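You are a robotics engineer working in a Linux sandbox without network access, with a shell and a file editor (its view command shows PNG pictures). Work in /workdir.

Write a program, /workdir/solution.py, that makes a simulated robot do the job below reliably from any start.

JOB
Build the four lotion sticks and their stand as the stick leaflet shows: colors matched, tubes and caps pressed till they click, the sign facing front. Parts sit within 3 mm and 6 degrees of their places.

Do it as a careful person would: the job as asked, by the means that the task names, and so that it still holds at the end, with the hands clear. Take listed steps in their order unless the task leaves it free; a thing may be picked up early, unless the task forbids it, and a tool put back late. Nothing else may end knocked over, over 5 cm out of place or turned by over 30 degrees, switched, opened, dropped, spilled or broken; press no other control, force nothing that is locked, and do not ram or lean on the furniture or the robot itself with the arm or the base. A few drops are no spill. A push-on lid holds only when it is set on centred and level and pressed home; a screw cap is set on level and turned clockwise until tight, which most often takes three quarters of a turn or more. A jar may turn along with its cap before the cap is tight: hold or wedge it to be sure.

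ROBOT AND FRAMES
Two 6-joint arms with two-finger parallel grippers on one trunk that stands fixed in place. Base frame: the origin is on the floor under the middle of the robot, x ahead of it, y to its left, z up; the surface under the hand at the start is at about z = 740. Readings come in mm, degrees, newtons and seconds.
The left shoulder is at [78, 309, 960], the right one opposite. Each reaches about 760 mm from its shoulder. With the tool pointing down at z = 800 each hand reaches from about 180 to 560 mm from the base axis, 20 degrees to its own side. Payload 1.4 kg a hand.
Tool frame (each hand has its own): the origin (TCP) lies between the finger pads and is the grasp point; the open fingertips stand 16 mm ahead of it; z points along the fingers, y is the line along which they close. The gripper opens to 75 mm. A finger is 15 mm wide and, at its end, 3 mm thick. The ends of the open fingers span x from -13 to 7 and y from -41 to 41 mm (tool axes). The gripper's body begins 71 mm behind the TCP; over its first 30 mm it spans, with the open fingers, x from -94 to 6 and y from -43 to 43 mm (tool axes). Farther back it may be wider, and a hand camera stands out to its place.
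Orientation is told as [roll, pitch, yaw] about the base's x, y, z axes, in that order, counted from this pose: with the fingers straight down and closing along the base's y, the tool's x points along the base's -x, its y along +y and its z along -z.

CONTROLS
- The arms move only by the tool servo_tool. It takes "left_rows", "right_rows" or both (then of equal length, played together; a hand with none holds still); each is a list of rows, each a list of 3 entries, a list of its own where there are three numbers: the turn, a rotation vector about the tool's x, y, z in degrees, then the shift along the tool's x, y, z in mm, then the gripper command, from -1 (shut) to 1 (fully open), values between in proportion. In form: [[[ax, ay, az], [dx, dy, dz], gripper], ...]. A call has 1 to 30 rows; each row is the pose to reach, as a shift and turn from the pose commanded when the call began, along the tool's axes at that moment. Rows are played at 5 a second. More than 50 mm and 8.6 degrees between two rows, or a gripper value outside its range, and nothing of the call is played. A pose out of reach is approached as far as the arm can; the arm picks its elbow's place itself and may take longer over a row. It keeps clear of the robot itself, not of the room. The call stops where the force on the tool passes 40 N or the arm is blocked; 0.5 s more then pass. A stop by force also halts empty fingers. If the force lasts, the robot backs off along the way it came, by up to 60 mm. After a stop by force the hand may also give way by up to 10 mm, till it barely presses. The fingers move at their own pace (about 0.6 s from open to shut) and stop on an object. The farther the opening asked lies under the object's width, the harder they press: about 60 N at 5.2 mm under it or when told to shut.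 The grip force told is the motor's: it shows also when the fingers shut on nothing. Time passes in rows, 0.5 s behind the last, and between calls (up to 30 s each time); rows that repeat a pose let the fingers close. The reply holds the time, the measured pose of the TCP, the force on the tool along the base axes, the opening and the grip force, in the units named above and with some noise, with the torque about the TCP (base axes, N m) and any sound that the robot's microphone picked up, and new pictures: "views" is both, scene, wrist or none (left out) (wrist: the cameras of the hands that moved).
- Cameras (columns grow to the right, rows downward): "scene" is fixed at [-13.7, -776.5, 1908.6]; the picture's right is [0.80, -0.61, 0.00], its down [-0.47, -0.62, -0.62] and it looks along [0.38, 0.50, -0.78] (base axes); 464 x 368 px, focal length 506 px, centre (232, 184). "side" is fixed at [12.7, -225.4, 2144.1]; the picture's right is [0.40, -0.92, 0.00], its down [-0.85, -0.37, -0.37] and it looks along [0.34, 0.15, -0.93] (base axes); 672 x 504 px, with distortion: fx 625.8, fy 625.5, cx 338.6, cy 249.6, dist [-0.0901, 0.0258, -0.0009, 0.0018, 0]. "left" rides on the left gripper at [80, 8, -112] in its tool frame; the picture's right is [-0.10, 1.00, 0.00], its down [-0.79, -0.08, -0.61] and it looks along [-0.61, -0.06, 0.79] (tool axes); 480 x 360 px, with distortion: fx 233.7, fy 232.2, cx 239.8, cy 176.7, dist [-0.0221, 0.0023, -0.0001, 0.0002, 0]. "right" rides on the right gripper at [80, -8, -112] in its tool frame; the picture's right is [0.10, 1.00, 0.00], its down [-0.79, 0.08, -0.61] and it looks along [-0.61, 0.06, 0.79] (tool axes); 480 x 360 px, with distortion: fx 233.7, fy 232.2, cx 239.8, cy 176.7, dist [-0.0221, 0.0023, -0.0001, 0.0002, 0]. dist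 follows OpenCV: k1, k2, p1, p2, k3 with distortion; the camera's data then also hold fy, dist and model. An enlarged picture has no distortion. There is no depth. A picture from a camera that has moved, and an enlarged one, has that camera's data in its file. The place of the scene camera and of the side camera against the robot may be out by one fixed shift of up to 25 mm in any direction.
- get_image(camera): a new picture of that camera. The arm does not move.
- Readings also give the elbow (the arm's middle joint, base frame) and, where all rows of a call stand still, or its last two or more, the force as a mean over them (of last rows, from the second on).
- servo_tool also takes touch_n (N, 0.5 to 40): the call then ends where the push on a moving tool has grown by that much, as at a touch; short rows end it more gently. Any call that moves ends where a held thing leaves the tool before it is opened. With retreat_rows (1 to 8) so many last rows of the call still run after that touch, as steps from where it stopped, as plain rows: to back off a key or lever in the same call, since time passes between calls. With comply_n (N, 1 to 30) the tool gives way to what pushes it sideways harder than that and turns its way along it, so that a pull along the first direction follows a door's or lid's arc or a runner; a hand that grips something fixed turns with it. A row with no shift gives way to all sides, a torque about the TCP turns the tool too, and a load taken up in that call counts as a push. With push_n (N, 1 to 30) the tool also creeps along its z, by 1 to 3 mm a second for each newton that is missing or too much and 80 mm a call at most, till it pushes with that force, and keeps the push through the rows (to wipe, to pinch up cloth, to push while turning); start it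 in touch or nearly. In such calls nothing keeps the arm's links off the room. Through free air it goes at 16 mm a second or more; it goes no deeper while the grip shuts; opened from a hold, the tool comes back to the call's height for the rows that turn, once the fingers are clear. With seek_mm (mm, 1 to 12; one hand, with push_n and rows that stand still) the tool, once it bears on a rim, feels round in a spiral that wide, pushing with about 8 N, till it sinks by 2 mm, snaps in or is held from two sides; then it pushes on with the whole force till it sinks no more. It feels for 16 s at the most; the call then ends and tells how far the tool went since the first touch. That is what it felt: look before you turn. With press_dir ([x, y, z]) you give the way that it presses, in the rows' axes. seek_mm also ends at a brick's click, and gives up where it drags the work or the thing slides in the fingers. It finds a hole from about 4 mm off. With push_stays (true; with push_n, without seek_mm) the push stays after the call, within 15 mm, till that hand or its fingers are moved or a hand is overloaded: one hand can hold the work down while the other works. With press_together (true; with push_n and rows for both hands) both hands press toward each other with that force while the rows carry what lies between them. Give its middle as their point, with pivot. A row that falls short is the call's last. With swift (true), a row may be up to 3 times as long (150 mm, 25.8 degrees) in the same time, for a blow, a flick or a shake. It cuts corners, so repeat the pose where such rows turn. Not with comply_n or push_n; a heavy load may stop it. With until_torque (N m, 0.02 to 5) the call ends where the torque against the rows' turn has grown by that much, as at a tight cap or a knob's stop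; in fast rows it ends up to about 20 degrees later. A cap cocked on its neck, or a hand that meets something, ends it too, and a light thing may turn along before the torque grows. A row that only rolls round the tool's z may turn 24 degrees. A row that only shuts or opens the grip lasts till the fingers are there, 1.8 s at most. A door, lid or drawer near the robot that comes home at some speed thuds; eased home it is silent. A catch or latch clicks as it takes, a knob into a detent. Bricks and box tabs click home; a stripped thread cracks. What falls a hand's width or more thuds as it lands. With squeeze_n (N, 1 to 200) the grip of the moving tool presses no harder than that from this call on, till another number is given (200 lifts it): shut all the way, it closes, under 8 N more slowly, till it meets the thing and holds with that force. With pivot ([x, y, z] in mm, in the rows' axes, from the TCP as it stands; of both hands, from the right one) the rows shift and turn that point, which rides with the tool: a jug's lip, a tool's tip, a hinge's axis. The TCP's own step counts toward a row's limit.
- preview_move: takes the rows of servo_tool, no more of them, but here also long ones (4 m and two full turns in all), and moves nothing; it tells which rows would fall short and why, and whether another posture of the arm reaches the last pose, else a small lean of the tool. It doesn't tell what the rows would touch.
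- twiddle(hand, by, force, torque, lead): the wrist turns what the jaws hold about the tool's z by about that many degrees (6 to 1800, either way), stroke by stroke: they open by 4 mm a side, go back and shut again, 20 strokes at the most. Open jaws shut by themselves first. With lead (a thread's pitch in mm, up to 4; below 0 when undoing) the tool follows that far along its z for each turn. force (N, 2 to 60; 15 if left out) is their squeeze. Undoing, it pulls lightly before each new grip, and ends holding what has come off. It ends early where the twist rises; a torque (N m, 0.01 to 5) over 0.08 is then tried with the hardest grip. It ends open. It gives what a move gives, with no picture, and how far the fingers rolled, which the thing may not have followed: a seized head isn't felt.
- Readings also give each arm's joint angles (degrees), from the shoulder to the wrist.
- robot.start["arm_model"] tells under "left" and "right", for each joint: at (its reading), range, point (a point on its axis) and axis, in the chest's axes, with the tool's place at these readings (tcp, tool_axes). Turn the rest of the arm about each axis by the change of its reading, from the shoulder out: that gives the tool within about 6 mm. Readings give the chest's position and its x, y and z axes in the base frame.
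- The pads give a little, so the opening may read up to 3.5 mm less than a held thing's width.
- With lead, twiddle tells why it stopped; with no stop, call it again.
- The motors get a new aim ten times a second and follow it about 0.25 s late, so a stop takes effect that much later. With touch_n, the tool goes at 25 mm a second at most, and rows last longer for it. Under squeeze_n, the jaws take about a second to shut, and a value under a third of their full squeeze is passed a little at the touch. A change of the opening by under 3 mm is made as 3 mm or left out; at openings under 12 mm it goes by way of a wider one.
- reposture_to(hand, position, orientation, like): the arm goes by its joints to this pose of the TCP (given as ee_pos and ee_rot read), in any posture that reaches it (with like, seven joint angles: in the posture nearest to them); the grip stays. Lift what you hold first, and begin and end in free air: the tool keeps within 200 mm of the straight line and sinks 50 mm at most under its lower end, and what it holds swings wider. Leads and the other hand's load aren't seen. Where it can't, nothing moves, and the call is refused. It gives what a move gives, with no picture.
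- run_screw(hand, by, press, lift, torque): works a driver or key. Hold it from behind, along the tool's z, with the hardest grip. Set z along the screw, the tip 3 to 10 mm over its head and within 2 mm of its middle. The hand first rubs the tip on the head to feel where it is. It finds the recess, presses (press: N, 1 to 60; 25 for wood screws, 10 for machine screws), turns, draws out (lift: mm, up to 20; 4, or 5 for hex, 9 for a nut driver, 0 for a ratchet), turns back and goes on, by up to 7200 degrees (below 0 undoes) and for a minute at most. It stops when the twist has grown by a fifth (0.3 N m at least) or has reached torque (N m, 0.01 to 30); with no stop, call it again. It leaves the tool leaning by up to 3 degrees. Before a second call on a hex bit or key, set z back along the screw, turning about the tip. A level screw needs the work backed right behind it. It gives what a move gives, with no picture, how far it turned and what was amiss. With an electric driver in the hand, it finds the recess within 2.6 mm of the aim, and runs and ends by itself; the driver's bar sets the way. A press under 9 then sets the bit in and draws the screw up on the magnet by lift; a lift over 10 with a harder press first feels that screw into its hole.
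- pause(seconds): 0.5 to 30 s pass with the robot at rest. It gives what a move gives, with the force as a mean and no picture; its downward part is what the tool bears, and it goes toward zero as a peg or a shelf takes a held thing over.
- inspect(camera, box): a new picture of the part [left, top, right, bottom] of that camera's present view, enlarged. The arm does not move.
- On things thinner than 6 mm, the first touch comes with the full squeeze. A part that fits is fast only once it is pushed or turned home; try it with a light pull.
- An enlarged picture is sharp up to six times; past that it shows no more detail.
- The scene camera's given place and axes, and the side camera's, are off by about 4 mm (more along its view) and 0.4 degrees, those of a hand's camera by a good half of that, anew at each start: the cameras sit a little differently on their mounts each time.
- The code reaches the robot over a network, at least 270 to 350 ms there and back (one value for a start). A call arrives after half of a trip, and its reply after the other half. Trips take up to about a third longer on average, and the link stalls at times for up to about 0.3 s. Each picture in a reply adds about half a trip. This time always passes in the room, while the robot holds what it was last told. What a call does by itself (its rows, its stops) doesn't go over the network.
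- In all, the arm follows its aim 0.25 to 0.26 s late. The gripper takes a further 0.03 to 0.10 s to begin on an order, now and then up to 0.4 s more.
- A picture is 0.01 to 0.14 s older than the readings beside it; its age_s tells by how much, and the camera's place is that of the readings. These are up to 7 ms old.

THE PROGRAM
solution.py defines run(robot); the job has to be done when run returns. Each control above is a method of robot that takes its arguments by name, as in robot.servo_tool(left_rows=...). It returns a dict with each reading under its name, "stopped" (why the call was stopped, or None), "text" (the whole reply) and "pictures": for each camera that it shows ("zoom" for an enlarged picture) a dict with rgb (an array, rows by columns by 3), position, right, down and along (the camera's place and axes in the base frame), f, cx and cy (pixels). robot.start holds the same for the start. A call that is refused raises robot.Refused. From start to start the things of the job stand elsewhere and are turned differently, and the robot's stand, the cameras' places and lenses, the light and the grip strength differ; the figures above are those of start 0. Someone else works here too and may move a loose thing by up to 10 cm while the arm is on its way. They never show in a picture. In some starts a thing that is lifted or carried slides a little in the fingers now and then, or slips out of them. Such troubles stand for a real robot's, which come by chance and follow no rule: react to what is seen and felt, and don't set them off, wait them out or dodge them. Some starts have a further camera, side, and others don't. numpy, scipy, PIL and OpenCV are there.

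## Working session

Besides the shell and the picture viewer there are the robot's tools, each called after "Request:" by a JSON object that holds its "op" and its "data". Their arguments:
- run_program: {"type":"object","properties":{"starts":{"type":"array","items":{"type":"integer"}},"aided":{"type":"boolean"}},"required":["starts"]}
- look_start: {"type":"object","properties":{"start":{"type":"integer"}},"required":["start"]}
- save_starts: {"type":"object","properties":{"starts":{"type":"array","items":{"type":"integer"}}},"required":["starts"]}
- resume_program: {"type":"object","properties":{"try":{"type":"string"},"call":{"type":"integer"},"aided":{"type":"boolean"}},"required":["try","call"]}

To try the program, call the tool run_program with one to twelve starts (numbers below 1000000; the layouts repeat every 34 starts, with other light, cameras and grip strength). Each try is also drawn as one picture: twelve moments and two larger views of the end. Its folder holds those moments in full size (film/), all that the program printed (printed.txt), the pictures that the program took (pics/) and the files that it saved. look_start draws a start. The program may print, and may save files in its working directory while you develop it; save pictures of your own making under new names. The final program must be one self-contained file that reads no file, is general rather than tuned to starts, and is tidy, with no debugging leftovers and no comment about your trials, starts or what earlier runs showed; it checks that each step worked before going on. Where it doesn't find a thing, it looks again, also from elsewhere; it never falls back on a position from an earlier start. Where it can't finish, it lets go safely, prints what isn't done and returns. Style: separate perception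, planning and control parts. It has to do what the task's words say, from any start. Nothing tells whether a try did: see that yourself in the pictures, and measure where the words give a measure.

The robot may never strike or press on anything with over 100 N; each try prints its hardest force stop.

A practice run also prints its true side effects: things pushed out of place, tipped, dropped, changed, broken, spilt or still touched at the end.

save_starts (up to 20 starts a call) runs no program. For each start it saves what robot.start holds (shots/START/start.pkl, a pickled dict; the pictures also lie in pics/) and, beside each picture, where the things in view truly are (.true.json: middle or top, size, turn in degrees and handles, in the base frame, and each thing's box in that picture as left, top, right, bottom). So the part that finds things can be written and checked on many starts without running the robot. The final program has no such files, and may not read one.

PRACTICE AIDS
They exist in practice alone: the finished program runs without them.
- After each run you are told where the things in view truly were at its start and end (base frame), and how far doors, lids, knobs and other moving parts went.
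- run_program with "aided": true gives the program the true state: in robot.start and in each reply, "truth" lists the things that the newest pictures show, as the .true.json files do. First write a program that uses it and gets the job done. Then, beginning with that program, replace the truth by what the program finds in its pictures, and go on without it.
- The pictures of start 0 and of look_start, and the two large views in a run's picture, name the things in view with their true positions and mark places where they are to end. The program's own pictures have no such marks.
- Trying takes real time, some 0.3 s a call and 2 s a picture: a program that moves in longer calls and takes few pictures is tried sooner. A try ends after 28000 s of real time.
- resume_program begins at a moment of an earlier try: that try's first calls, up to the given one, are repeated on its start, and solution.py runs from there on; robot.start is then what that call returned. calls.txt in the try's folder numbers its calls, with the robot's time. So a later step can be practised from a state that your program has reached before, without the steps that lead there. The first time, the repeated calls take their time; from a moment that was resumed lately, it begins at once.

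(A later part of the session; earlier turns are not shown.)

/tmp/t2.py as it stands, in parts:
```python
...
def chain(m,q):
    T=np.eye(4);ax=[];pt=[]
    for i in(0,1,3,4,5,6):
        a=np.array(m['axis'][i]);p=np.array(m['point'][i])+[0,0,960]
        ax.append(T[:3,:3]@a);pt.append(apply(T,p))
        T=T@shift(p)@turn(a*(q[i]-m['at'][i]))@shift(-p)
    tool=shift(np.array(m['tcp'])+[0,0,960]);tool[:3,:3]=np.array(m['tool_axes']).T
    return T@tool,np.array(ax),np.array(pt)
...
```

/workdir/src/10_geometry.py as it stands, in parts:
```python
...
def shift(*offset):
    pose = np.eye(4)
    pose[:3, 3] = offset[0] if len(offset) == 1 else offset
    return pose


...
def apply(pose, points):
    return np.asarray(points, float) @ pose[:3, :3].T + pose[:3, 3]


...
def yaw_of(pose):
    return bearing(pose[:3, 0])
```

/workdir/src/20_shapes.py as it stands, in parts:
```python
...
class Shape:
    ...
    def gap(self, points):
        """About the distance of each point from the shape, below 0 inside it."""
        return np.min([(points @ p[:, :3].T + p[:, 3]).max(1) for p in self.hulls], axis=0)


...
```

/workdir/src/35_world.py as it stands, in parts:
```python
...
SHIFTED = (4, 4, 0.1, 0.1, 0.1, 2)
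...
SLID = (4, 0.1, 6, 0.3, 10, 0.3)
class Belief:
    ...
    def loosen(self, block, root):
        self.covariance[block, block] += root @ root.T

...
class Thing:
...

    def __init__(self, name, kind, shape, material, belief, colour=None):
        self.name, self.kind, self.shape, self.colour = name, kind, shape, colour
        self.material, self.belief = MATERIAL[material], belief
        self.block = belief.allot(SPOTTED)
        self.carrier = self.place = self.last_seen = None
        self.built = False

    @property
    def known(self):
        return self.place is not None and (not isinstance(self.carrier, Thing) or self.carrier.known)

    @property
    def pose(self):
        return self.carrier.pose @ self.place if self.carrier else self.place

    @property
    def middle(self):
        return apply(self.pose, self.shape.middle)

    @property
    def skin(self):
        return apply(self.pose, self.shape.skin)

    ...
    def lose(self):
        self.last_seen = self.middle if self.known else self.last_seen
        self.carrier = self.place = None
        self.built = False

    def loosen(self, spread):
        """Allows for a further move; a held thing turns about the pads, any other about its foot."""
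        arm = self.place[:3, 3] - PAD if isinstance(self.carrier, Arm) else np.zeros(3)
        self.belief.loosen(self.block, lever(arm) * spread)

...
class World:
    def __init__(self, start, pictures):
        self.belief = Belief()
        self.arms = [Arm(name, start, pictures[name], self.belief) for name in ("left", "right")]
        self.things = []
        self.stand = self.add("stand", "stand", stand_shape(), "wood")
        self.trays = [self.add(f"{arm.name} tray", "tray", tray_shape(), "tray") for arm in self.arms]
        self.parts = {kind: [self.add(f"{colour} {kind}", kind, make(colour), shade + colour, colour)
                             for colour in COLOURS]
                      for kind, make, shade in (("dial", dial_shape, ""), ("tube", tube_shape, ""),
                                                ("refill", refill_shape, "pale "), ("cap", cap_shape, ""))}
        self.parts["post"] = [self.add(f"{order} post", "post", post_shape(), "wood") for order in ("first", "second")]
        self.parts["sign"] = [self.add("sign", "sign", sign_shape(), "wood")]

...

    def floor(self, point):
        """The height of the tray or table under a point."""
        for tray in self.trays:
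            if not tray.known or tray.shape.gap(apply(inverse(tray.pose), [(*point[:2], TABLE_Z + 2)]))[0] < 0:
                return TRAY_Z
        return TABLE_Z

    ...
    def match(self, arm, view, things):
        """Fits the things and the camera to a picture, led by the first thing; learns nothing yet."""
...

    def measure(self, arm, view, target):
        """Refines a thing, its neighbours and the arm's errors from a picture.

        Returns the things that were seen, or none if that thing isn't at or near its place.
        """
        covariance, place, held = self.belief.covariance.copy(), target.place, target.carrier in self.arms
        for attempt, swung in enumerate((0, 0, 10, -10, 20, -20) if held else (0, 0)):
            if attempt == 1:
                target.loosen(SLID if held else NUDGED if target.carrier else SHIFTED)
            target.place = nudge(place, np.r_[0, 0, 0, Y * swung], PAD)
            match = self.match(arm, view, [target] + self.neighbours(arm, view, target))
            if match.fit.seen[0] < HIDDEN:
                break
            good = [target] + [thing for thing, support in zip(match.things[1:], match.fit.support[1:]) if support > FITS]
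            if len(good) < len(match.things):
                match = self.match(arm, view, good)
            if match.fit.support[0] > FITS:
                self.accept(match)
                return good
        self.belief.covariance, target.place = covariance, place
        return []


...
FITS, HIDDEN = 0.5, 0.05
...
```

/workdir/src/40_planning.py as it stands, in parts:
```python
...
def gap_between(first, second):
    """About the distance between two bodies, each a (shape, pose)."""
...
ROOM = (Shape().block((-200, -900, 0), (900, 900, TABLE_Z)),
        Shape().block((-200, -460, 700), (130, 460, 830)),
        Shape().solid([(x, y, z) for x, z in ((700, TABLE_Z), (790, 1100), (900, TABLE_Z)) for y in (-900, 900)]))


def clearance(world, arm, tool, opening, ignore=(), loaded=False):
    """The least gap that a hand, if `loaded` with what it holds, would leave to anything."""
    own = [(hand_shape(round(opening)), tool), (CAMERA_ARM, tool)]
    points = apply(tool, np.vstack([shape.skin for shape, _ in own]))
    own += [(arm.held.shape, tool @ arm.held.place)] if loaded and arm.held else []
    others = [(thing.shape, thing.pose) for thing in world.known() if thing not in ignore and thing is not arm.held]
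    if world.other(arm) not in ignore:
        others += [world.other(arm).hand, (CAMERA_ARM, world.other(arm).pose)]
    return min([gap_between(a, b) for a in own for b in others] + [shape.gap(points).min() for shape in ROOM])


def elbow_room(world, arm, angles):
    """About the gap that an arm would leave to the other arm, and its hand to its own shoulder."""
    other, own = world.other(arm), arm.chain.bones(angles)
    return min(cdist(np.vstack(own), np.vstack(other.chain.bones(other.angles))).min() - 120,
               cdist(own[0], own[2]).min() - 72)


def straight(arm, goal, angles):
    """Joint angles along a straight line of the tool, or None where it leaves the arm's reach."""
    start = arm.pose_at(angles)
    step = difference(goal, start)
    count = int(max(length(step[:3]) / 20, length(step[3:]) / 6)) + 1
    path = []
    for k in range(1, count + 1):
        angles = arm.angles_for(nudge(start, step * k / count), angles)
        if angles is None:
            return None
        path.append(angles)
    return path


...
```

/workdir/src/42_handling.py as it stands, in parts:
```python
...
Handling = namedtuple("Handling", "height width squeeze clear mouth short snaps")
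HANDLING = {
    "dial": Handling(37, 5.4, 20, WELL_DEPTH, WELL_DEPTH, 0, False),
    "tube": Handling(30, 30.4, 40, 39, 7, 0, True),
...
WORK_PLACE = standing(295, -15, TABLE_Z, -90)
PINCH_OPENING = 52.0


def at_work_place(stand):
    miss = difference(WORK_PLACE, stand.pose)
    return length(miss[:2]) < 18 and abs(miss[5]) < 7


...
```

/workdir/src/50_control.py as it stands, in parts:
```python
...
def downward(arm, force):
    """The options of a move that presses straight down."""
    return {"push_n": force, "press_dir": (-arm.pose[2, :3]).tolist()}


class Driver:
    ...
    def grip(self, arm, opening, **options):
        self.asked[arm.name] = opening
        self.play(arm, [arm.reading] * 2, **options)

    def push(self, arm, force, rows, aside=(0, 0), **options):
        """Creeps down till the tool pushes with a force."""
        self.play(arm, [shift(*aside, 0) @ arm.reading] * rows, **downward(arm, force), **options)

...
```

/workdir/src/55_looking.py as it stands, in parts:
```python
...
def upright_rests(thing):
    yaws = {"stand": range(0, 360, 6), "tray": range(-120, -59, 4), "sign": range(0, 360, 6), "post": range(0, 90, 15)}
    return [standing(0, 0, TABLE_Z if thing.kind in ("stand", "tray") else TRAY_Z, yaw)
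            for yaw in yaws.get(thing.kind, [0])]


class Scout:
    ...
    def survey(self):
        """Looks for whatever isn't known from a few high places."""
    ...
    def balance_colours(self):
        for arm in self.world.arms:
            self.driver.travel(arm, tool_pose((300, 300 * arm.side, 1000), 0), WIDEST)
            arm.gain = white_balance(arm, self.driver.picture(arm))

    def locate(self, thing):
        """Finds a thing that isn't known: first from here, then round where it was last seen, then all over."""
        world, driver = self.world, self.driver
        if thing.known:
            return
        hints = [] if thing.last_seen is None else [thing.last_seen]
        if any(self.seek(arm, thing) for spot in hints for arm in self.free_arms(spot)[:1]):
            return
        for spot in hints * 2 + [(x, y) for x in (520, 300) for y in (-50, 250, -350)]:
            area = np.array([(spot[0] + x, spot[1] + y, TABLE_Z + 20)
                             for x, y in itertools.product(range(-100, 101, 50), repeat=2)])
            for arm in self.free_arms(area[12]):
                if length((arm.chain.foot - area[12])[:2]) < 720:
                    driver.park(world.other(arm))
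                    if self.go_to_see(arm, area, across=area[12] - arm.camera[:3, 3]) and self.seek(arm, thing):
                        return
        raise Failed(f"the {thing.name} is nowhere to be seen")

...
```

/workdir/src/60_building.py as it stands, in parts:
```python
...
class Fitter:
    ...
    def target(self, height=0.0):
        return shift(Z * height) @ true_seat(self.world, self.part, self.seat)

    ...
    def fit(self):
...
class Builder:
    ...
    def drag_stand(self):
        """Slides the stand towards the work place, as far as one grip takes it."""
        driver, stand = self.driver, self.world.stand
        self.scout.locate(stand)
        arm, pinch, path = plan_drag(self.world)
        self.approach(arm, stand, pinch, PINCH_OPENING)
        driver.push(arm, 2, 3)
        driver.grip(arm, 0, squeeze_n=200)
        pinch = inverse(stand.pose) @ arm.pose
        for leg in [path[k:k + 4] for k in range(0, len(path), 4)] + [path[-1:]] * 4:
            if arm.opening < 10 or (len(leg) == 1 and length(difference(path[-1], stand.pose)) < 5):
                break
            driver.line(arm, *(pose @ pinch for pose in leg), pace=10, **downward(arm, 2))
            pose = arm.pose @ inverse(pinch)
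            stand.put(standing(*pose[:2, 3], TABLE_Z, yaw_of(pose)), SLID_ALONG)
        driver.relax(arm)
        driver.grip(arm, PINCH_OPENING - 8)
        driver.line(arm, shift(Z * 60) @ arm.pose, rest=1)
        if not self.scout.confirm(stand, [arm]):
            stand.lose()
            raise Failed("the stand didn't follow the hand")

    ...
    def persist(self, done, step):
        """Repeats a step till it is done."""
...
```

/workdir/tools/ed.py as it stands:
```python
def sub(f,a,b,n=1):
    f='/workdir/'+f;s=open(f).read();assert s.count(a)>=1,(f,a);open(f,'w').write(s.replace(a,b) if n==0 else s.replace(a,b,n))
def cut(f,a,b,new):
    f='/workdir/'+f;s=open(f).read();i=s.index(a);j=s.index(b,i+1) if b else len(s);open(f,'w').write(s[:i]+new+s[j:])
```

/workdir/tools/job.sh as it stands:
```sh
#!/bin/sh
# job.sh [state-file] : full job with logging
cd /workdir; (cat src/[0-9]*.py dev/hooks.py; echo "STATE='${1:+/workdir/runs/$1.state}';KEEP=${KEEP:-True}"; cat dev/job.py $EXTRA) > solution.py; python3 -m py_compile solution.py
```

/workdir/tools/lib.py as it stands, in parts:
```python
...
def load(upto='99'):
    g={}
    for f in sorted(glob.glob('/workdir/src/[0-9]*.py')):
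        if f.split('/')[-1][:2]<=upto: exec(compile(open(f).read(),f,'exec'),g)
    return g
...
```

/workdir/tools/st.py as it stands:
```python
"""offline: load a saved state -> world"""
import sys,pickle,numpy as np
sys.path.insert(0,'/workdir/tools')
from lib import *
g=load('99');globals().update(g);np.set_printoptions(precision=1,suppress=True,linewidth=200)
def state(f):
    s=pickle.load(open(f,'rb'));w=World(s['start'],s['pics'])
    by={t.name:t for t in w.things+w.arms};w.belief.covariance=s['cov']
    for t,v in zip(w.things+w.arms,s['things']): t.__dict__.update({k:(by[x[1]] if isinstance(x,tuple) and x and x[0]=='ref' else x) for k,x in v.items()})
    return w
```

View /tmp/m.png

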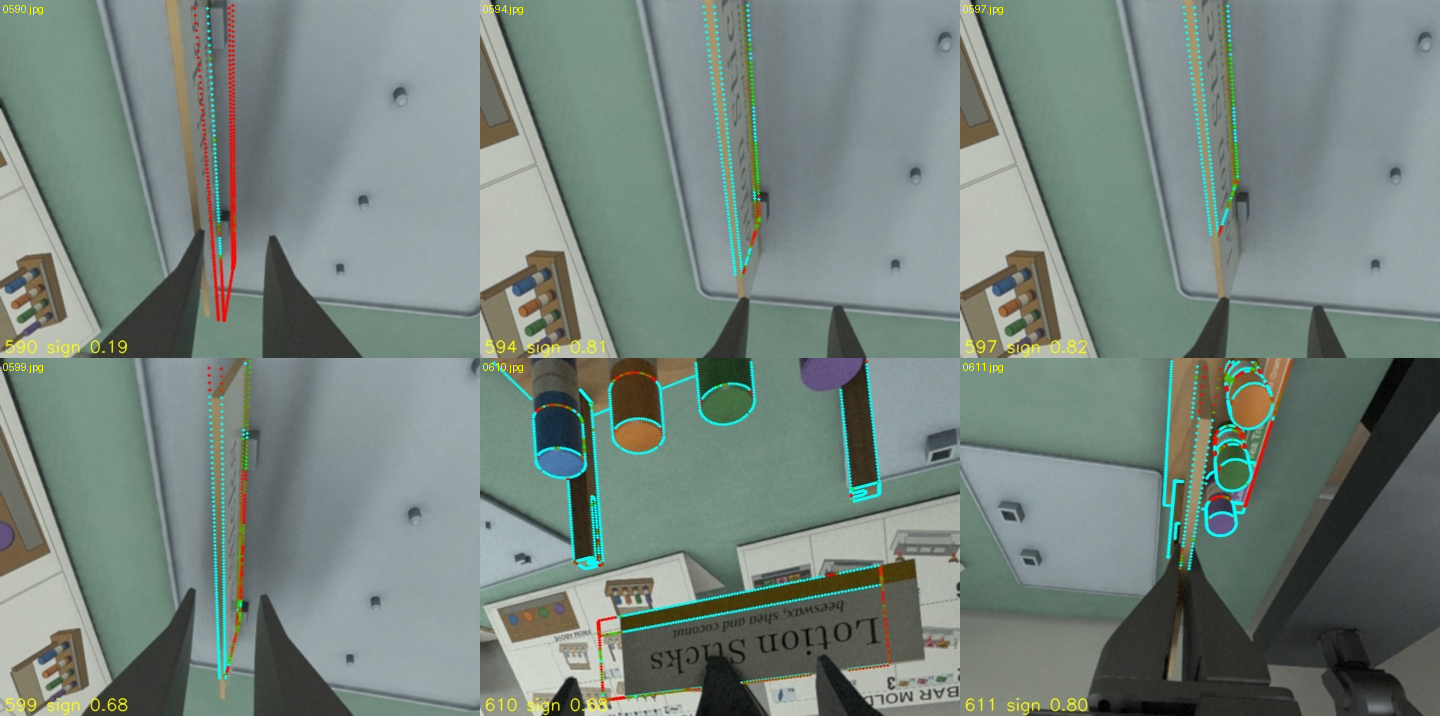

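```bash
cd /workdir && cat > /tmp/e.py <<'EOF'
import sys;sys.path.insert(0,'/workdir/tools')
from ed import *
# 1
sub('src/42_handling.py','"dial": Handling(37,','"dial": Handling(42,')
# 3
sub('src/35_world.py','self.last_seen = self.middle if self.known else self.last_seen','self.last_seen = self.pose if self.known else self.last_seen')
sub('src/55_looking.py','hints = [] if thing.last_seen is None else [thing.last_seen]','hints = [] if thing.last_seen is None else [apply(thing.last_seen, thing.shape.middle)]')
sub('src/55_looking.py','for yaw in yaws.get(thing.kind, [0])]','for yaw in yaws.get(thing.kind, [0 if thing.last_seen is None else yaw_of(thing.last_seen)])]')
# 5
sub('src/35_world.py','''    def measure(self, arm, view, target):''','''    def recentre(self, arm, view, sign):
        """The sign's long edges fit even when it has slid along them, so other places are compared."""
        places, fits = [sign.place @ shift(X * by) for by in (0, -12, 12, -24, 24, -36, 36)], []
        for place in places:
            sign.place = place
            fits.append(self.match(arm, view, [sign]).fit)
        scores = [fit.support[0] * (fit.seen[0] > 0.9 * fits[0].seen[0]) for fit in fits]
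        if max(scores) > max(scores[0] + 0.05, FITS):
            sign.place = places[np.argmax(scores)]
            sign.loosen(SLID if sign.carrier in self.arms else SHIFTED)
        else:
            sign.place = places[0]

    def measure(self, arm, view, target):''')
sub('src/35_world.py','''        covariance, place, held = self''','''        if target.kind == "sign" and target.carrier is not self.stand:
            self.recentre(arm, view, target)
        covariance, place, held = self''')
# 4
sub('src/60_building.py','''        driver.push(arm, 2, 3)
        driver.grip(arm, 0, squeeze_n=200)''','''        driver.push(arm, PINCH_PUSH, 3)
        driver.grip(arm, 0, squeeze_n=PINCH_SQUEEZE)''')
sub('src/60_building.py','pace=10, **downward(arm, 2))','pace=10, **downward(arm, PINCH_PUSH))')
sub('src/60_building.py','driver.grip(arm, PINCH_OPENING - 8)','driver.grip(arm, PINCH_OPENING - 8, squeeze_n=200)')
sub('src/42_handling.py','PINCH_OPENING = 52.0\n','PINCH_OPENING, PINCH_SQUEEZE, PINCH_PUSH = 52.0, 30.0, 4.0\n')
EOF
python3 /tmp/e.py; grep -n "stopped in row\|leant" runs/030_start17/dev.txt | cut -c1-260; cat runs/030_start17/printed.txt | head; python3 - <<'EOF'
import sys,pickle,glob
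sys.path.insert(0,'/workdir/tools')
from st import *
for f in sorted(glob.glob('/workdir/runs/0[23]*/survey.state')):
    if any(k in f for k in('030_','027_','026_','025_')):
        w=state(f);s=pickle.load(open(f,'rb'))['start']
        print(f.split('/')[3],s['left_ee_pos'],s['right_ee_pos'],[t.known and (t.skin[:,1].min().round(),t.skin[:,1].max().round()) for t in w.trays],w.arms[0].chain.foot)
EOF
```

```text
159:[70 87s]   R n=6 [-17.1  40.7  -5.2] push_n=2 err [ 13.3 -35.2   6.8] at [ 237.8 -158.4  787.8] F [-0.9 -1.1  2.9] w 0.0 40.8 stopped in row 4 (right hand): the force on the tool passed its limit at 63 N (the reading stops so far: 1, the hardest at 63 N st
819:[551 809s]   L n=13 [-109.5 -265.7  -48.2] err [ 5.5  6.5 76.9] at [ 190.4   92.8 1029.7] F [-1.1 -0.4 -2.8] w 75.0 0.1 stopped in row 12 (left hand): the arm was blocked; the commanded pose is now the measured the left forearm leant on something, up to 18
820:[553 810s]   L n=4 [  9.   31.  -21.9] err [ -4.5 -22.3  16. ] at [ 194.6  101.6 1023.9] F [ 3.5 -1.   1.9] w 75.0 0.0 stopped in row 3 (left hand): the arm was blocked (forearm on something outside); the comm the left forearm leant on something, up to 21 
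821:[555 813s]   L n=4 [-24.7 -47.4 -71.2] err [ 1.4 -0.2 -0. ] at [172.4  53.9 952.8] F [ 0.2  2.8 -1.7] w 75.0 0.1  the left forearm leant on something, up to 7 N stops so far: 3, the hardest at 63 N
All parts are in place.
857 calls 1263s cpu 149
026_start0 [277.8, 438.8, 964.2] [356.0, -242.8, 966.4] [(np.float64(100.0), np.float64(400.0)), (np.float64(-601.0), np.float64(-290.0))] [ 60.  299.9 918.9]
026_start10 [308.8, 127.8, 966.4] [350.3, -182.3, 966.4] [(np.float64(91.0), np.float64(404.0)), (np.float64(-547.0), np.float64(-239.0))] [ 59.8 300.1 919.2]
026_start11 [305.7, 138.1, 966.0] [298.5, -149.6, 1007.2] [(np.float64(97.0), np.float64(427.0)), (np.float64(-587.0), np.float64(-274.0))] [ 60.  300.1 919.2]
026_start13 [248.6, 476.0, 964.6] [272.0, -447.6, 965.3] [(np.float64(161.0), np.float64(482.0)), (np.float64(-514.0), np.float64(-180.0))] [ 60.1 300.  919.1]
026_start4 [245.0, 479.0, 997.1] [276.3, -445.5, 965.6] [(np.float64(190.0), np.float64(484.0)), (np.float64(-480.0), np.float64(-181.0))] [ 60. 300. 919.]
026_start8 [279.8, 436.3, 965.1] [239.2, -484.5, 991.9] [(np.float64(74.0), np.float64(383.0)), (np.float64(-585.0), np.float64(-287.0))] [ 60.1 300.  919. ]
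027_start0 [277.8, 438.8, 964.2] [356.0, -242.8, 966.4] [(np.float64(97.0), np.float64(399.0)), (np.float64(-604.0), np.float64(-292.0))] [ 60.  299.9 918.9]
027_start11 [305.7, 138.1, 966.0] [298.5, -149.6, 1007.2] [(np.float64(96.0), np.float64(424.0)), (np.float64(-588.0), np.float64(-275.0))] [ 60.  300.1 919.2]
027_start42 [279.0, 434.8, 1008.2] [240.9, -489.3, 966.2] [(np.float64(77.0), np.float64(387.0)), (np.float64(-583.0), np.float64(-285.0))] [ 59.9 299.9 919.2]
027_start8 [279.8, 436.3, 965.1] [239.2, -484.5, 991.9] [(np.float64(74.0), np.float64(384.0)), (np.float64(-584.0), np.float64(-286.0))] [ 60.1 300.  919. ]
030_start14 [268.7, 46.0, 966.6] [350.1, -248.9, 966.2] [(np.float64(19.0), np.float64(337.0)), (np.float64(-610.0), np.float64(-315.0))] [ 60.  300.  919.2]
030_start15 [308.1, 128.3, 995.6] [283.6, -176.7, 1003.5] [(np.float64(89.0), np.float64(387.0)), (np.float64(-596.0), np.float64(-279.0))] [ 60. 300. 919.]
030_start16 [261.6, 459.0, 965.4] [261.7, -464.6, 993.8] [(np.float64(131.0), np.float64(433.0)), (np.float64(-562.0), np.float64(-230.0))] [ 59.8 300.1 919.1]
030_start17 [269.2, 47.9, 967.2] [330.5, -215.7, 990.6] [(np.float64(-11.0), np.float64(315.0)), (np.float64(-604.0), np.float64(-305.0))] [ 60.  299.9 919.1]
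030_start19 [265.9, 61.3, 966.4] [284.7, -174.3, 1004.7] [(np.float64(30.0), np.float64(360.0)), (np.float64(-644.0), np.float64(-294.0))] [ 60.  300.  919.1]
030_start6 [305.3, 135.1, 967.2] [349.4, -184.8, 967.3] [(np.float64(94.0), np.float64(405.0)), (np.float64(-581.0), np.float64(-256.0))] [ 60.1 299.9 919.2]
```

```bash
cd /workdir && cat > /tmp/e.py <<'EOF'
import sys;sys.path.insert(0,'/workdir/tools')
from ed import *
sub('src/35_world.py','''        self.things = []
''','''        self.left_start = self.arms[0].pose[:3, 3]
        self.things = []
''')
sub('src/35_world.py','''    def floor(self, point):''','''    @property
    def wall(self):
        """How near the wall on the left can be: beyond the tray, and beyond where the hand stood at first."""
        tray = self.trays[0]
        return max(440, self.left_start[1] + 55, tray.skin[:, 1].max() + 60 if tray.known else 0)

    def floor(self, point):''')
sub('src/40_planning.py','''for y in (-900, 900)]))
''','''for y in (-900, 900)]))
MAST = np.array([-60.0, 0.0])
''')
sub('src/40_planning.py','''    return min([gap_between(a, b) for a in own for b in others] + [shape.gap(points).min() for shape in ROOM])''',
'''    return min([gap_between(a, b) for a in own for b in others]
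               + [shape.gap(points).min() for shape in ROOM] + [world.wall - points[:, 1].max()])''')
cut('src/40_planning.py','def elbow_room','def straight','''def elbow_room(world, arm, angles):
    """About the gap that an arm would leave to the other arm, its own shoulder, the wall and the mast."""
    other, links = world.other(arm), arm.chain.bones(angles)
    bones = np.vstack(links)
    return min(cdist(bones, np.vstack(other.chain.bones(other.angles))).min() - 120,
               cdist(links[0], links[2]).min() - 72,
               world.wall - bones[:, 1].max() - 35,
               cdist(bones[:, :2], [MAST]).min() - 130)


''')
EOF
python3 /tmp/e.py; cat dev/e12.py; cat > dev/e13.py <<'EOF'

def build(self):
    world = self.world
    self.scout.balance_colours(); self.scout.survey()
    self.persist(lambda: world.stand.known and at_work_place(world.stand), self.drag_stand)
Builder.build=build
Builder.finish=lambda s:None
EOF
KEEP=False EXTRA=dev/e13.py tools/job.sh; for f in runs/02[5-7]*/dev.txt runs/030*/dev.txt; do echo $f $(grep -c DRAGGED $f) $(grep -c "push_n=2 .* w 0.0" $f); done
```

```text
_line=Driver.line
def line(s,arm,*goals,**k):
    if arm.held and k.get('pace')==8 and goals[0][2,3]>arm.pose[2,3]+30:
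        inc=[np.r_[0,0,z,0,0,0] for z in (5,5,5,5,20)];o=[f'w0 {arm.opening}']
        for d in inc:
            p=T(arm.pose);_line(s,arm,nudge(arm.pose,d),pace=8);o+=['|',T(arm.pose)-p,arm.opening]
        say(*o,loud=True);return True
    p=arm.pose;w=arm.opening;r=_line(s,arm,*goals,**k)
    if arm.held: say('draw',difference(goals[0],p),difference(arm.pose,p),w,arm.opening,loud=True)
    return r
Driver.line=line
def build(s):
    w=s.world;s.scout.balance_colours();s.scout.survey();sign=w.parts['sign'][0];arm=w.arms[1]
    for k in range(3):
        plan=plan_transfer(w,sign,[(0,WORK_PLACE@SIGN_SEAT)]);say('pick',turn_of(plan.pick),loud=True)
        try: s.take(sign,plan);break
        except NoWay as e: say(e,loud=True);s.recover()
    say('held',apply(inverse(sign.place),PAD),loud=True)
    s.driver.travel(arm,shift(0,-40,70)@plan.end@inverse(sign.place));sign.loosen(SLID)
    ok=s.scout.confirm(sign);s.scout.look(arm,[sign]);say(ok,'pad on sign',apply(inverse(sign.place),PAD),turn_of(plan.hold@sign.place),loud=True)
    raise SystemExit
Builder.build=build
_r2=run
def run(robot):
    try:_r2(robot)
    except SystemExit: pass
runs/026_start0/dev.txt 1 0
runs/026_start10/dev.txt 1 0
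runs/026_start11/dev.txt 1 0
runs/026_start13/dev.txt 2 0
runs/026_start4/dev.txt 1 0
runs/026_start8/dev.txt 1 0
runs/027_start0/dev.txt 0 0
runs/027_start11/dev.txt 0 0
runs/027_start42/dev.txt 0 0
runs/027_start8/dev.txt 0 0
runs/030_start14/dev.txt 2 0
runs/030_start15/dev.txt 1 0
runs/030_start16/dev.txt 1 0
runs/030_start17/dev.txt 2 1
runs/030_start19/dev.txt 1 0
runs/030_start6/dev.txt 1 0
```

Request:
{"op": "run_program", "data": {"starts": [10,12,17,3,7,14]}}

```text
start 10: the program ran to its end; ended at 89 s after 68 calls; force stops 0; side effects: none; picture: runs/031_start10/film.png
truly, at the start (base frame, mm): counter stand middle [478.0, -74.0, 755.0], turned -95.0 degrees; purple twist dial middle [463.0, 203.0, 772.0], turned -86.0 degrees; purple balm refill middle [520.0, -493.0, 774.0], turned -94.0 degrees; green twist dial middle [455.0, 335.0, 772.0], turned -86.0 degrees; green balm refill middle [530.0, -361.0, 774.0], turned -94.0 degrees; orange twist dial middle [467.0, 137.0, 772.0], turned -86.0 degrees; orange balm refill middle [525.0, -427.0, 774.0], turned -94.0 degrees; blue twist dial middle [459.0, 269.0, 772.0], turned -86.0 degrees; blue balm refill middle [535.0, -295.0, 774.0], turned -94.0 degrees; slotted post middle [627.0, 296.0, 820.0], turned -86.0 degrees; slotted post middle [634.0, 196.0, 820.0], turned -86.0 degrees; wooden sign middle [622.0, -401.0, 775.0], turned -94.0 degrees; purple tube middle [534.0, 273.0, 771.0], turned -86.0 degrees; purple cap middle [460.0, -290.0, 760.0], turned -94.0 degrees; green tube middle [542.0, 142.0, 771.0], turned -86.0 degrees; green cap middle [450.0, -421.0, 760.0], turned -94.0 degrees
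truly, at the end (base frame, mm): counter stand middle [290.0, 3.0, 755.0], turned -94.0 degrees; purple twist dial middle [463.0, 203.0, 772.0], turned -86.0 degrees; purple balm refill middle [520.0, -493.0, 774.0], turned -94.0 degrees; green twist dial middle [455.0, 335.0, 772.0], turned -86.0 degrees; green balm refill middle [530.0, -361.0, 774.0], turned -94.0 degrees; orange twist dial middle [467.0, 137.0, 772.0], turned -86.0 degrees; orange balm refill middle [525.0, -427.0, 774.0], turned -94.0 degrees; blue twist dial middle [459.0, 269.0, 772.0], turned -86.0 degrees; blue balm refill middle [535.0, -295.0, 774.0], turned -94.0 degrees; slotted post middle [627.0, 296.0, 820.0], turned -86.0 degrees; slotted post middle [634.0, 196.0, 820.0], turned -86.0 degrees; wooden sign middle [622.0, -401.0, 775.0], turned -94.0 degrees; purple tube middle [534.0, 273.0, 771.0], turned -86.0 degrees; purple cap middle [460.0, -290.0, 760.0], turned -94.0 degrees; green tube middle [542.0, 142.0, 771.0], turned -86.0 degrees; green cap middle [450.0, -421.0, 760.0], turned -94.0 degrees
Not done: purple dial, green dial, orange dial, blue dial, purple tube, green tube, orange tube, blue tube, purple refill, green refill, orange refill, blue refill, purple cap, green cap, orange cap, blue cap, first post, second post, sign
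68 calls 88s cpu 23

start 12: the program ran to its end; ended at 88 s after 72 calls; force stops 0; side effects: none; picture: runs/031_start12/film.png
truly, at the start (base frame, mm): counter stand middle [490.0, -89.0, 755.0], turned -86.0 degrees; purple twist dial middle [487.0, 204.0, 772.0], turned -86.0 degrees; purple balm refill middle [515.0, -533.0, 774.0], turned -82.0 degrees; green twist dial middle [477.0, 336.0, 772.0], turned -86.0 degrees; green balm refill middle [497.0, -402.0, 774.0], turned -82.0 degrees; orange twist dial middle [491.0, 138.0, 772.0], turned -86.0 degrees; orange balm refill middle [506.0, -467.0, 774.0], turned -82.0 degrees; blue twist dial middle [482.0, 270.0, 772.0], turned -86.0 degrees; blue balm refill middle [488.0, -336.0, 774.0], turned -82.0 degrees; slotted post middle [650.0, 299.0, 820.0], turned -86.0 degrees; slotted post middle [657.0, 199.0, 820.0], turned -86.0 degrees; wooden sign middle [596.0, -422.0, 775.0], turned -82.0 degrees; purple tube middle [557.0, 275.0, 771.0], turned -86.0 degrees; purple cap middle [414.0, -347.0, 760.0], turned -82.0 degrees; green tube middle [566.0, 144.0, 771.0], turned -86.0 degrees; green cap middle [432.0, -477.0, 760.0], turned -82.0 degrees
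truly, at the end (base frame, mm): counter stand middle [315.0, 9.0, 755.0], turned -90.0 degrees; purple twist dial middle [487.0, 204.0, 772.0], turned -86.0 degrees; purple balm refill middle [515.0, -533.0, 774.0], turned -82.0 degrees; green twist dial middle [477.0, 336.0, 772.0], turned -86.0 degrees; green balm refill middle [497.0, -402.0, 774.0], turned -82.0 degrees; orange twist dial middle [491.0, 138.0, 772.0], turned -86.0 degrees; orange balm refill middle [506.0, -467.0, 774.0], turned -82.0 degrees; blue twist dial middle [482.0, 270.0, 772.0], turned -86.0 degrees; blue balm refill middle [488.0, -336.0, 774.0], turned -82.0 degrees; slotted post middle [650.0, 299.0, 820.0], turned -86.0 degrees; slotted post middle [657.0, 199.0, 820.0], turned -86.0 degrees; wooden sign middle [596.0, -422.0, 775.0], turned -82.0 degrees; purple tube middle [557.0, 275.0, 771.0], turned -86.0 degrees; purple cap middle [414.0, -347.0, 760.0], turned -82.0 degrees; green tube middle [566.0, 144.0, 771.0], turned -86.0 degrees; green cap middle [432.0, -477.0, 760.0], turned -82.0 degrees
Not done: purple dial, green dial, orange dial, blue dial, purple tube, green tube, orange tube, blue tube, purple refill, green refill, orange refill, blue refill, purple cap, green cap, orange cap, blue cap, first post, second post, sign
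72 calls 88s cpu 22

start 17: the program ran to its end; ended at 103 s after 76 calls; force stops 0; side effects: none; picture: runs/031_start17/film.png
truly, at the start (base frame, mm): counter stand middle [521.0, -159.0, 755.0], turned -134.0 degrees; purple twist dial middle [437.0, 134.0, 772.0], turned -98.0 degrees; purple balm refill middle [521.0, -553.0, 774.0], turned -89.0 degrees; green twist dial middle [456.0, 264.0, 772.0], turned -98.0 degrees; green balm refill middle [519.0, -421.0, 774.0], turned -89.0 degrees; orange twist dial middle [428.0, 68.0, 772.0], turned -98.0 degrees; orange balm refill middle [520.0, -487.0, 774.0], turned -89.0 degrees; blue twist dial middle [447.0, 199.0, 772.0], turned -98.0 degrees; blue balm refill middle [517.0, -355.0, 774.0], turned -89.0 degrees; slotted post middle [617.0, 192.0, 820.0], turned -98.0 degrees; slotted post middle [603.0, 93.0, 820.0], turned -98.0 degrees; wooden sign middle [614.0, -452.0, 775.0], turned -89.0 degrees; purple tube middle [521.0, 188.0, 771.0], turned -98.0 degrees; purple cap middle [442.0, -356.0, 760.0], turned -89.0 degrees; green tube middle [502.0, 58.0, 771.0], turned -98.0 degrees; green cap middle [445.0, -488.0, 760.0], turned -89.0 degrees
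truly, at the end (base frame, mm): counter stand middle [302.0, -33.0, 755.0], turned -92.0 degrees; purple twist dial middle [437.0, 134.0, 772.0], turned -98.0 degrees; purple balm refill middle [521.0, -553.0, 774.0], turned -89.0 degrees; green twist dial middle [456.0, 264.0, 772.0], turned -98.0 degrees; green balm refill middle [519.0, -421.0, 774.0], turned -89.0 degrees; orange twist dial middle [428.0, 68.0, 772.0], turned -98.0 degrees; orange balm refill middle [520.0, -487.0, 774.0], turned -89.0 degrees; blue twist dial middle [447.0, 199.0, 772.0], turned -98.0 degrees; blue balm refill middle [517.0, -355.0, 774.0], turned -89.0 degrees; slotted post middle [617.0, 192.0, 820.0], turned -98.0 degrees; slotted post middle [603.0, 93.0, 820.0], turned -98.0 degrees; wooden sign middle [614.0, -452.0, 775.0], turned -89.0 degrees; purple tube middle [521.0, 188.0, 771.0], turned -98.0 degrees; purple cap middle [442.0, -356.0, 760.0], turned -89.0 degrees; green tube middle [502.0, 58.0, 771.0], turned -98.0 degrees; green cap middle [445.0, -488.0, 760.0], turned -89.0 degrees
Not done: purple dial, green dial, orange dial, blue dial, purple tube, green tube, orange tube, blue tube, purple refill, green refill, orange refill, blue refill, purple cap, green cap, orange cap, blue cap, first post, second post, sign
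76 calls 102s cpu 23

start 3: the program ran to its end; ended at 172 s after 118 calls; force stops 0; side effects: none; picture: runs/031_start3/film.png
truly, at the start (base frame, mm): counter stand middle [501.0, -13.0, 755.0], turned 17.0 degrees; purple twist dial middle [439.0, 271.0, 772.0], turned -94.0 degrees; purple balm refill middle [545.0, -428.0, 774.0], turned -88.0 degrees; green twist dial middle [448.0, 402.0, 772.0], turned -94.0 degrees; green balm refill middle [539.0, -296.0, 774.0], turned -88.0 degrees; orange twist dial middle [435.0, 205.0, 772.0], turned -94.0 degrees; orange balm refill middle [542.0, -362.0, 774.0], turned -88.0 degrees; blue twist dial middle [443.0, 337.0, 772.0], turned -94.0 degrees; blue balm refill middle [537.0, -230.0, 774.0], turned -88.0 degrees; slotted post middle [614.0, 343.0, 820.0], turned -94.0 degrees; slotted post middle [608.0, 243.0, 820.0], turned -94.0 degrees; wooden sign middle [636.0, -325.0, 775.0], turned -88.0 degrees; purple tube middle [518.0, 332.0, 771.0], turned -94.0 degrees; purple cap middle [462.0, -233.0, 760.0], turned -88.0 degrees; green tube middle [510.0, 200.0, 771.0], turned -94.0 degrees; green cap middle [467.0, -365.0, 760.0], turned -88.0 degrees
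truly, at the end (base frame, mm): counter stand middle [304.0, -21.0, 755.0], turned -92.0 degrees; purple twist dial middle [439.0, 271.0, 772.0], turned -94.0 degrees; purple balm refill middle [545.0, -428.0, 774.0], turned -88.0 degrees; green twist dial middle [448.0, 402.0, 772.0], turned -94.0 degrees; green balm refill middle [539.0, -296.0, 774.0], turned -88.0 degrees; orange twist dial middle [435.0, 205.0, 772.0], turned -94.0 degrees; orange balm refill middle [542.0, -362.0, 774.0], turned -88.0 degrees; blue twist dial middle [443.0, 337.0, 772.0], turned -94.0 degrees; blue balm refill middle [537.0, -230.0, 774.0], turned -88.0 degrees; slotted post middle [614.0, 343.0, 820.0], turned -94.0 degrees; slotted post middle [608.0, 243.0, 820.0], turned -94.0 degrees; wooden sign middle [636.0, -325.0, 775.0], turned -88.0 degrees; purple tube middle [518.0, 332.0, 771.0], turned -94.0 degrees; purple cap middle [462.0, -233.0, 760.0], turned -88.0 degrees; green tube middle [510.0, 200.0, 771.0], turned -94.0 degrees; green cap middle [467.0, -365.0, 760.0], turned -88.0 degrees
the stand didn't follow the hand
Not done: purple dial, green dial, orange dial, blue dial, purple tube, green tube, orange tube, blue tube, purple refill, green refill, orange refill, blue refill, purple cap, green cap, orange cap, blue cap, first post, second post, sign
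118 calls 172s cpu 34

start 7: the program ran to its end; ended at 131 s after 97 calls; force stops 0; side effects: none; picture: runs/031_start7/film.png
truly, at the start (base frame, mm): counter stand middle [460.0, -145.0, 755.0], turned -58.0 degrees; purple twist dial middle [432.0, 131.0, 772.0], turned -85.0 degrees; purple balm refill middle [516.0, -552.0, 774.0], turned -89.0 degrees; green twist dial middle [421.0, 263.0, 772.0], turned -85.0 degrees; green balm refill middle [513.0, -420.0, 774.0], turned -89.0 degrees; orange twist dial middle [437.0, 65.0, 772.0], turned -85.0 degrees; orange balm refill middle [514.0, -486.0, 774.0], turned -89.0 degrees; blue twist dial middle [426.0, 197.0, 772.0], turned -85.0 degrees; blue balm refill middle [512.0, -354.0, 774.0], turned -89.0 degrees; slotted post middle [594.0, 228.0, 820.0], turned -85.0 degrees; slotted post middle [602.0, 128.0, 820.0], turned -85.0 degrees; wooden sign middle [609.0, -451.0, 775.0], turned -89.0 degrees; purple tube middle [501.0, 203.0, 771.0], turned -85.0 degrees; purple cap middle [437.0, -355.0, 760.0], turned -89.0 degrees; green tube middle [512.0, 72.0, 771.0], turned -85.0 degrees; green cap middle [439.0, -487.0, 760.0], turned -89.0 degrees
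truly, at the end (base frame, mm): counter stand middle [296.0, -11.0, 755.0], turned -90.0 degrees; purple twist dial middle [432.0, 131.0, 772.0], turned -85.0 degrees; purple balm refill middle [516.0, -552.0, 774.0], turned -89.0 degrees; green twist dial middle [421.0, 263.0, 772.0], turned -85.0 degrees; green balm refill middle [513.0, -420.0, 774.0], turned -89.0 degrees; orange twist dial middle [437.0, 65.0, 772.0], turned -85.0 degrees; orange balm refill middle [514.0, -486.0, 774.0], turned -89.0 degrees; blue twist dial middle [426.0, 197.0, 772.0], turned -85.0 degrees; blue balm refill middle [512.0, -354.0, 774.0], turned -89.0 degrees; slotted post middle [594.0, 228.0, 820.0], turned -85.0 degrees; slotted post middle [602.0, 128.0, 820.0], turned -85.0 degrees; wooden sign middle [609.0, -451.0, 775.0], turned -89.0 degrees; purple tube middle [501.0, 203.0, 771.0], turned -85.0 degrees; purple cap middle [437.0, -355.0, 760.0], turned -89.0 degrees; green tube middle [512.0, 72.0, 771.0], turned -85.0 degrees; green cap middle [439.0, -487.0, 760.0], turned -89.0 degrees
the stand isn't where it was
Not done: purple dial, green dial, orange dial, blue dial, purple tube, green tube, orange tube, blue tube, purple refill, green refill, orange refill, blue refill, purple cap, green cap, orange cap, blue cap, first post, second post, sign
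97 calls 131s cpu 33

start 14: the program ran to its end; ended at 134 s after 98 calls; force stops 0; side effects: none; picture: runs/031_start14/film.png
truly, at the start (base frame, mm): counter stand middle [541.0, -142.0, 755.0], turned -78.0 degrees; purple twist dial middle [483.0, 157.0, 772.0], turned -96.0 degrees; purple balm refill middle [523.0, -557.0, 774.0], turned -88.0 degrees; green twist dial middle [496.0, 288.0, 772.0], turned -96.0 degrees; green balm refill middle [519.0, -425.0, 774.0], turned -88.0 degrees; orange twist dial middle [476.0, 91.0, 772.0], turned -96.0 degrees; orange balm refill middle [521.0, -491.0, 774.0], turned -88.0 degrees; blue twist dial middle [490.0, 222.0, 772.0], turned -96.0 degrees; blue balm refill middle [518.0, -359.0, 774.0], turned -88.0 degrees; slotted post middle [660.0, 222.0, 820.0], turned -96.0 degrees; slotted post middle [650.0, 123.0, 820.0], turned -96.0 degrees; wooden sign middle [615.0, -456.0, 775.0], turned -88.0 degrees; purple tube middle [564.0, 215.0, 771.0], turned -96.0 degrees; purple cap middle [443.0, -361.0, 760.0], turned -88.0 degrees; green tube middle [551.0, 83.0, 771.0], turned -96.0 degrees; green cap middle [446.0, -493.0, 760.0], turned -88.0 degrees
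truly, at the end (base frame, mm): counter stand middle [291.0, -12.0, 755.0], turned -87.0 degrees; purple twist dial middle [483.0, 157.0, 772.0], turned -96.0 degrees; purple balm refill middle [523.0, -557.0, 774.0], turned -88.0 degrees; green twist dial middle [496.0, 288.0, 772.0], turned -96.0 degrees; green balm refill middle [519.0, -425.0, 774.0], turned -88.0 degrees; orange twist dial middle [476.0, 91.0, 772.0], turned -96.0 degrees; orange balm refill middle [521.0, -491.0, 774.0], turned -88.0 degrees; blue twist dial middle [490.0, 222.0, 772.0], turned -96.0 degrees; blue balm refill middle [518.0, -359.0, 774.0], turned -88.0 degrees; slotted post middle [660.0, 222.0, 820.0], turned -96.0 degrees; slotted post middle [650.0, 123.0, 820.0], turned -96.0 degrees; wooden sign middle [615.0, -456.0, 775.0], turned -88.0 degrees; purple tube middle [564.0, 215.0, 771.0], turned -96.0 degrees; purple cap middle [443.0, -361.0, 760.0], turned -88.0 degrees; green tube middle [551.0, 83.0, 771.0], turned -96.0 degrees; green cap middle [446.0, -493.0, 760.0], turned -88.0 degrees
Not done: purple dial, green dial, orange dial, blue dial, purple tube, green tube, orange tube, blue tube, purple refill, green refill, orange refill, blue refill, purple cap, green cap, orange cap, blue cap, first post, second post, sign
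98 calls 134s cpu 28
```

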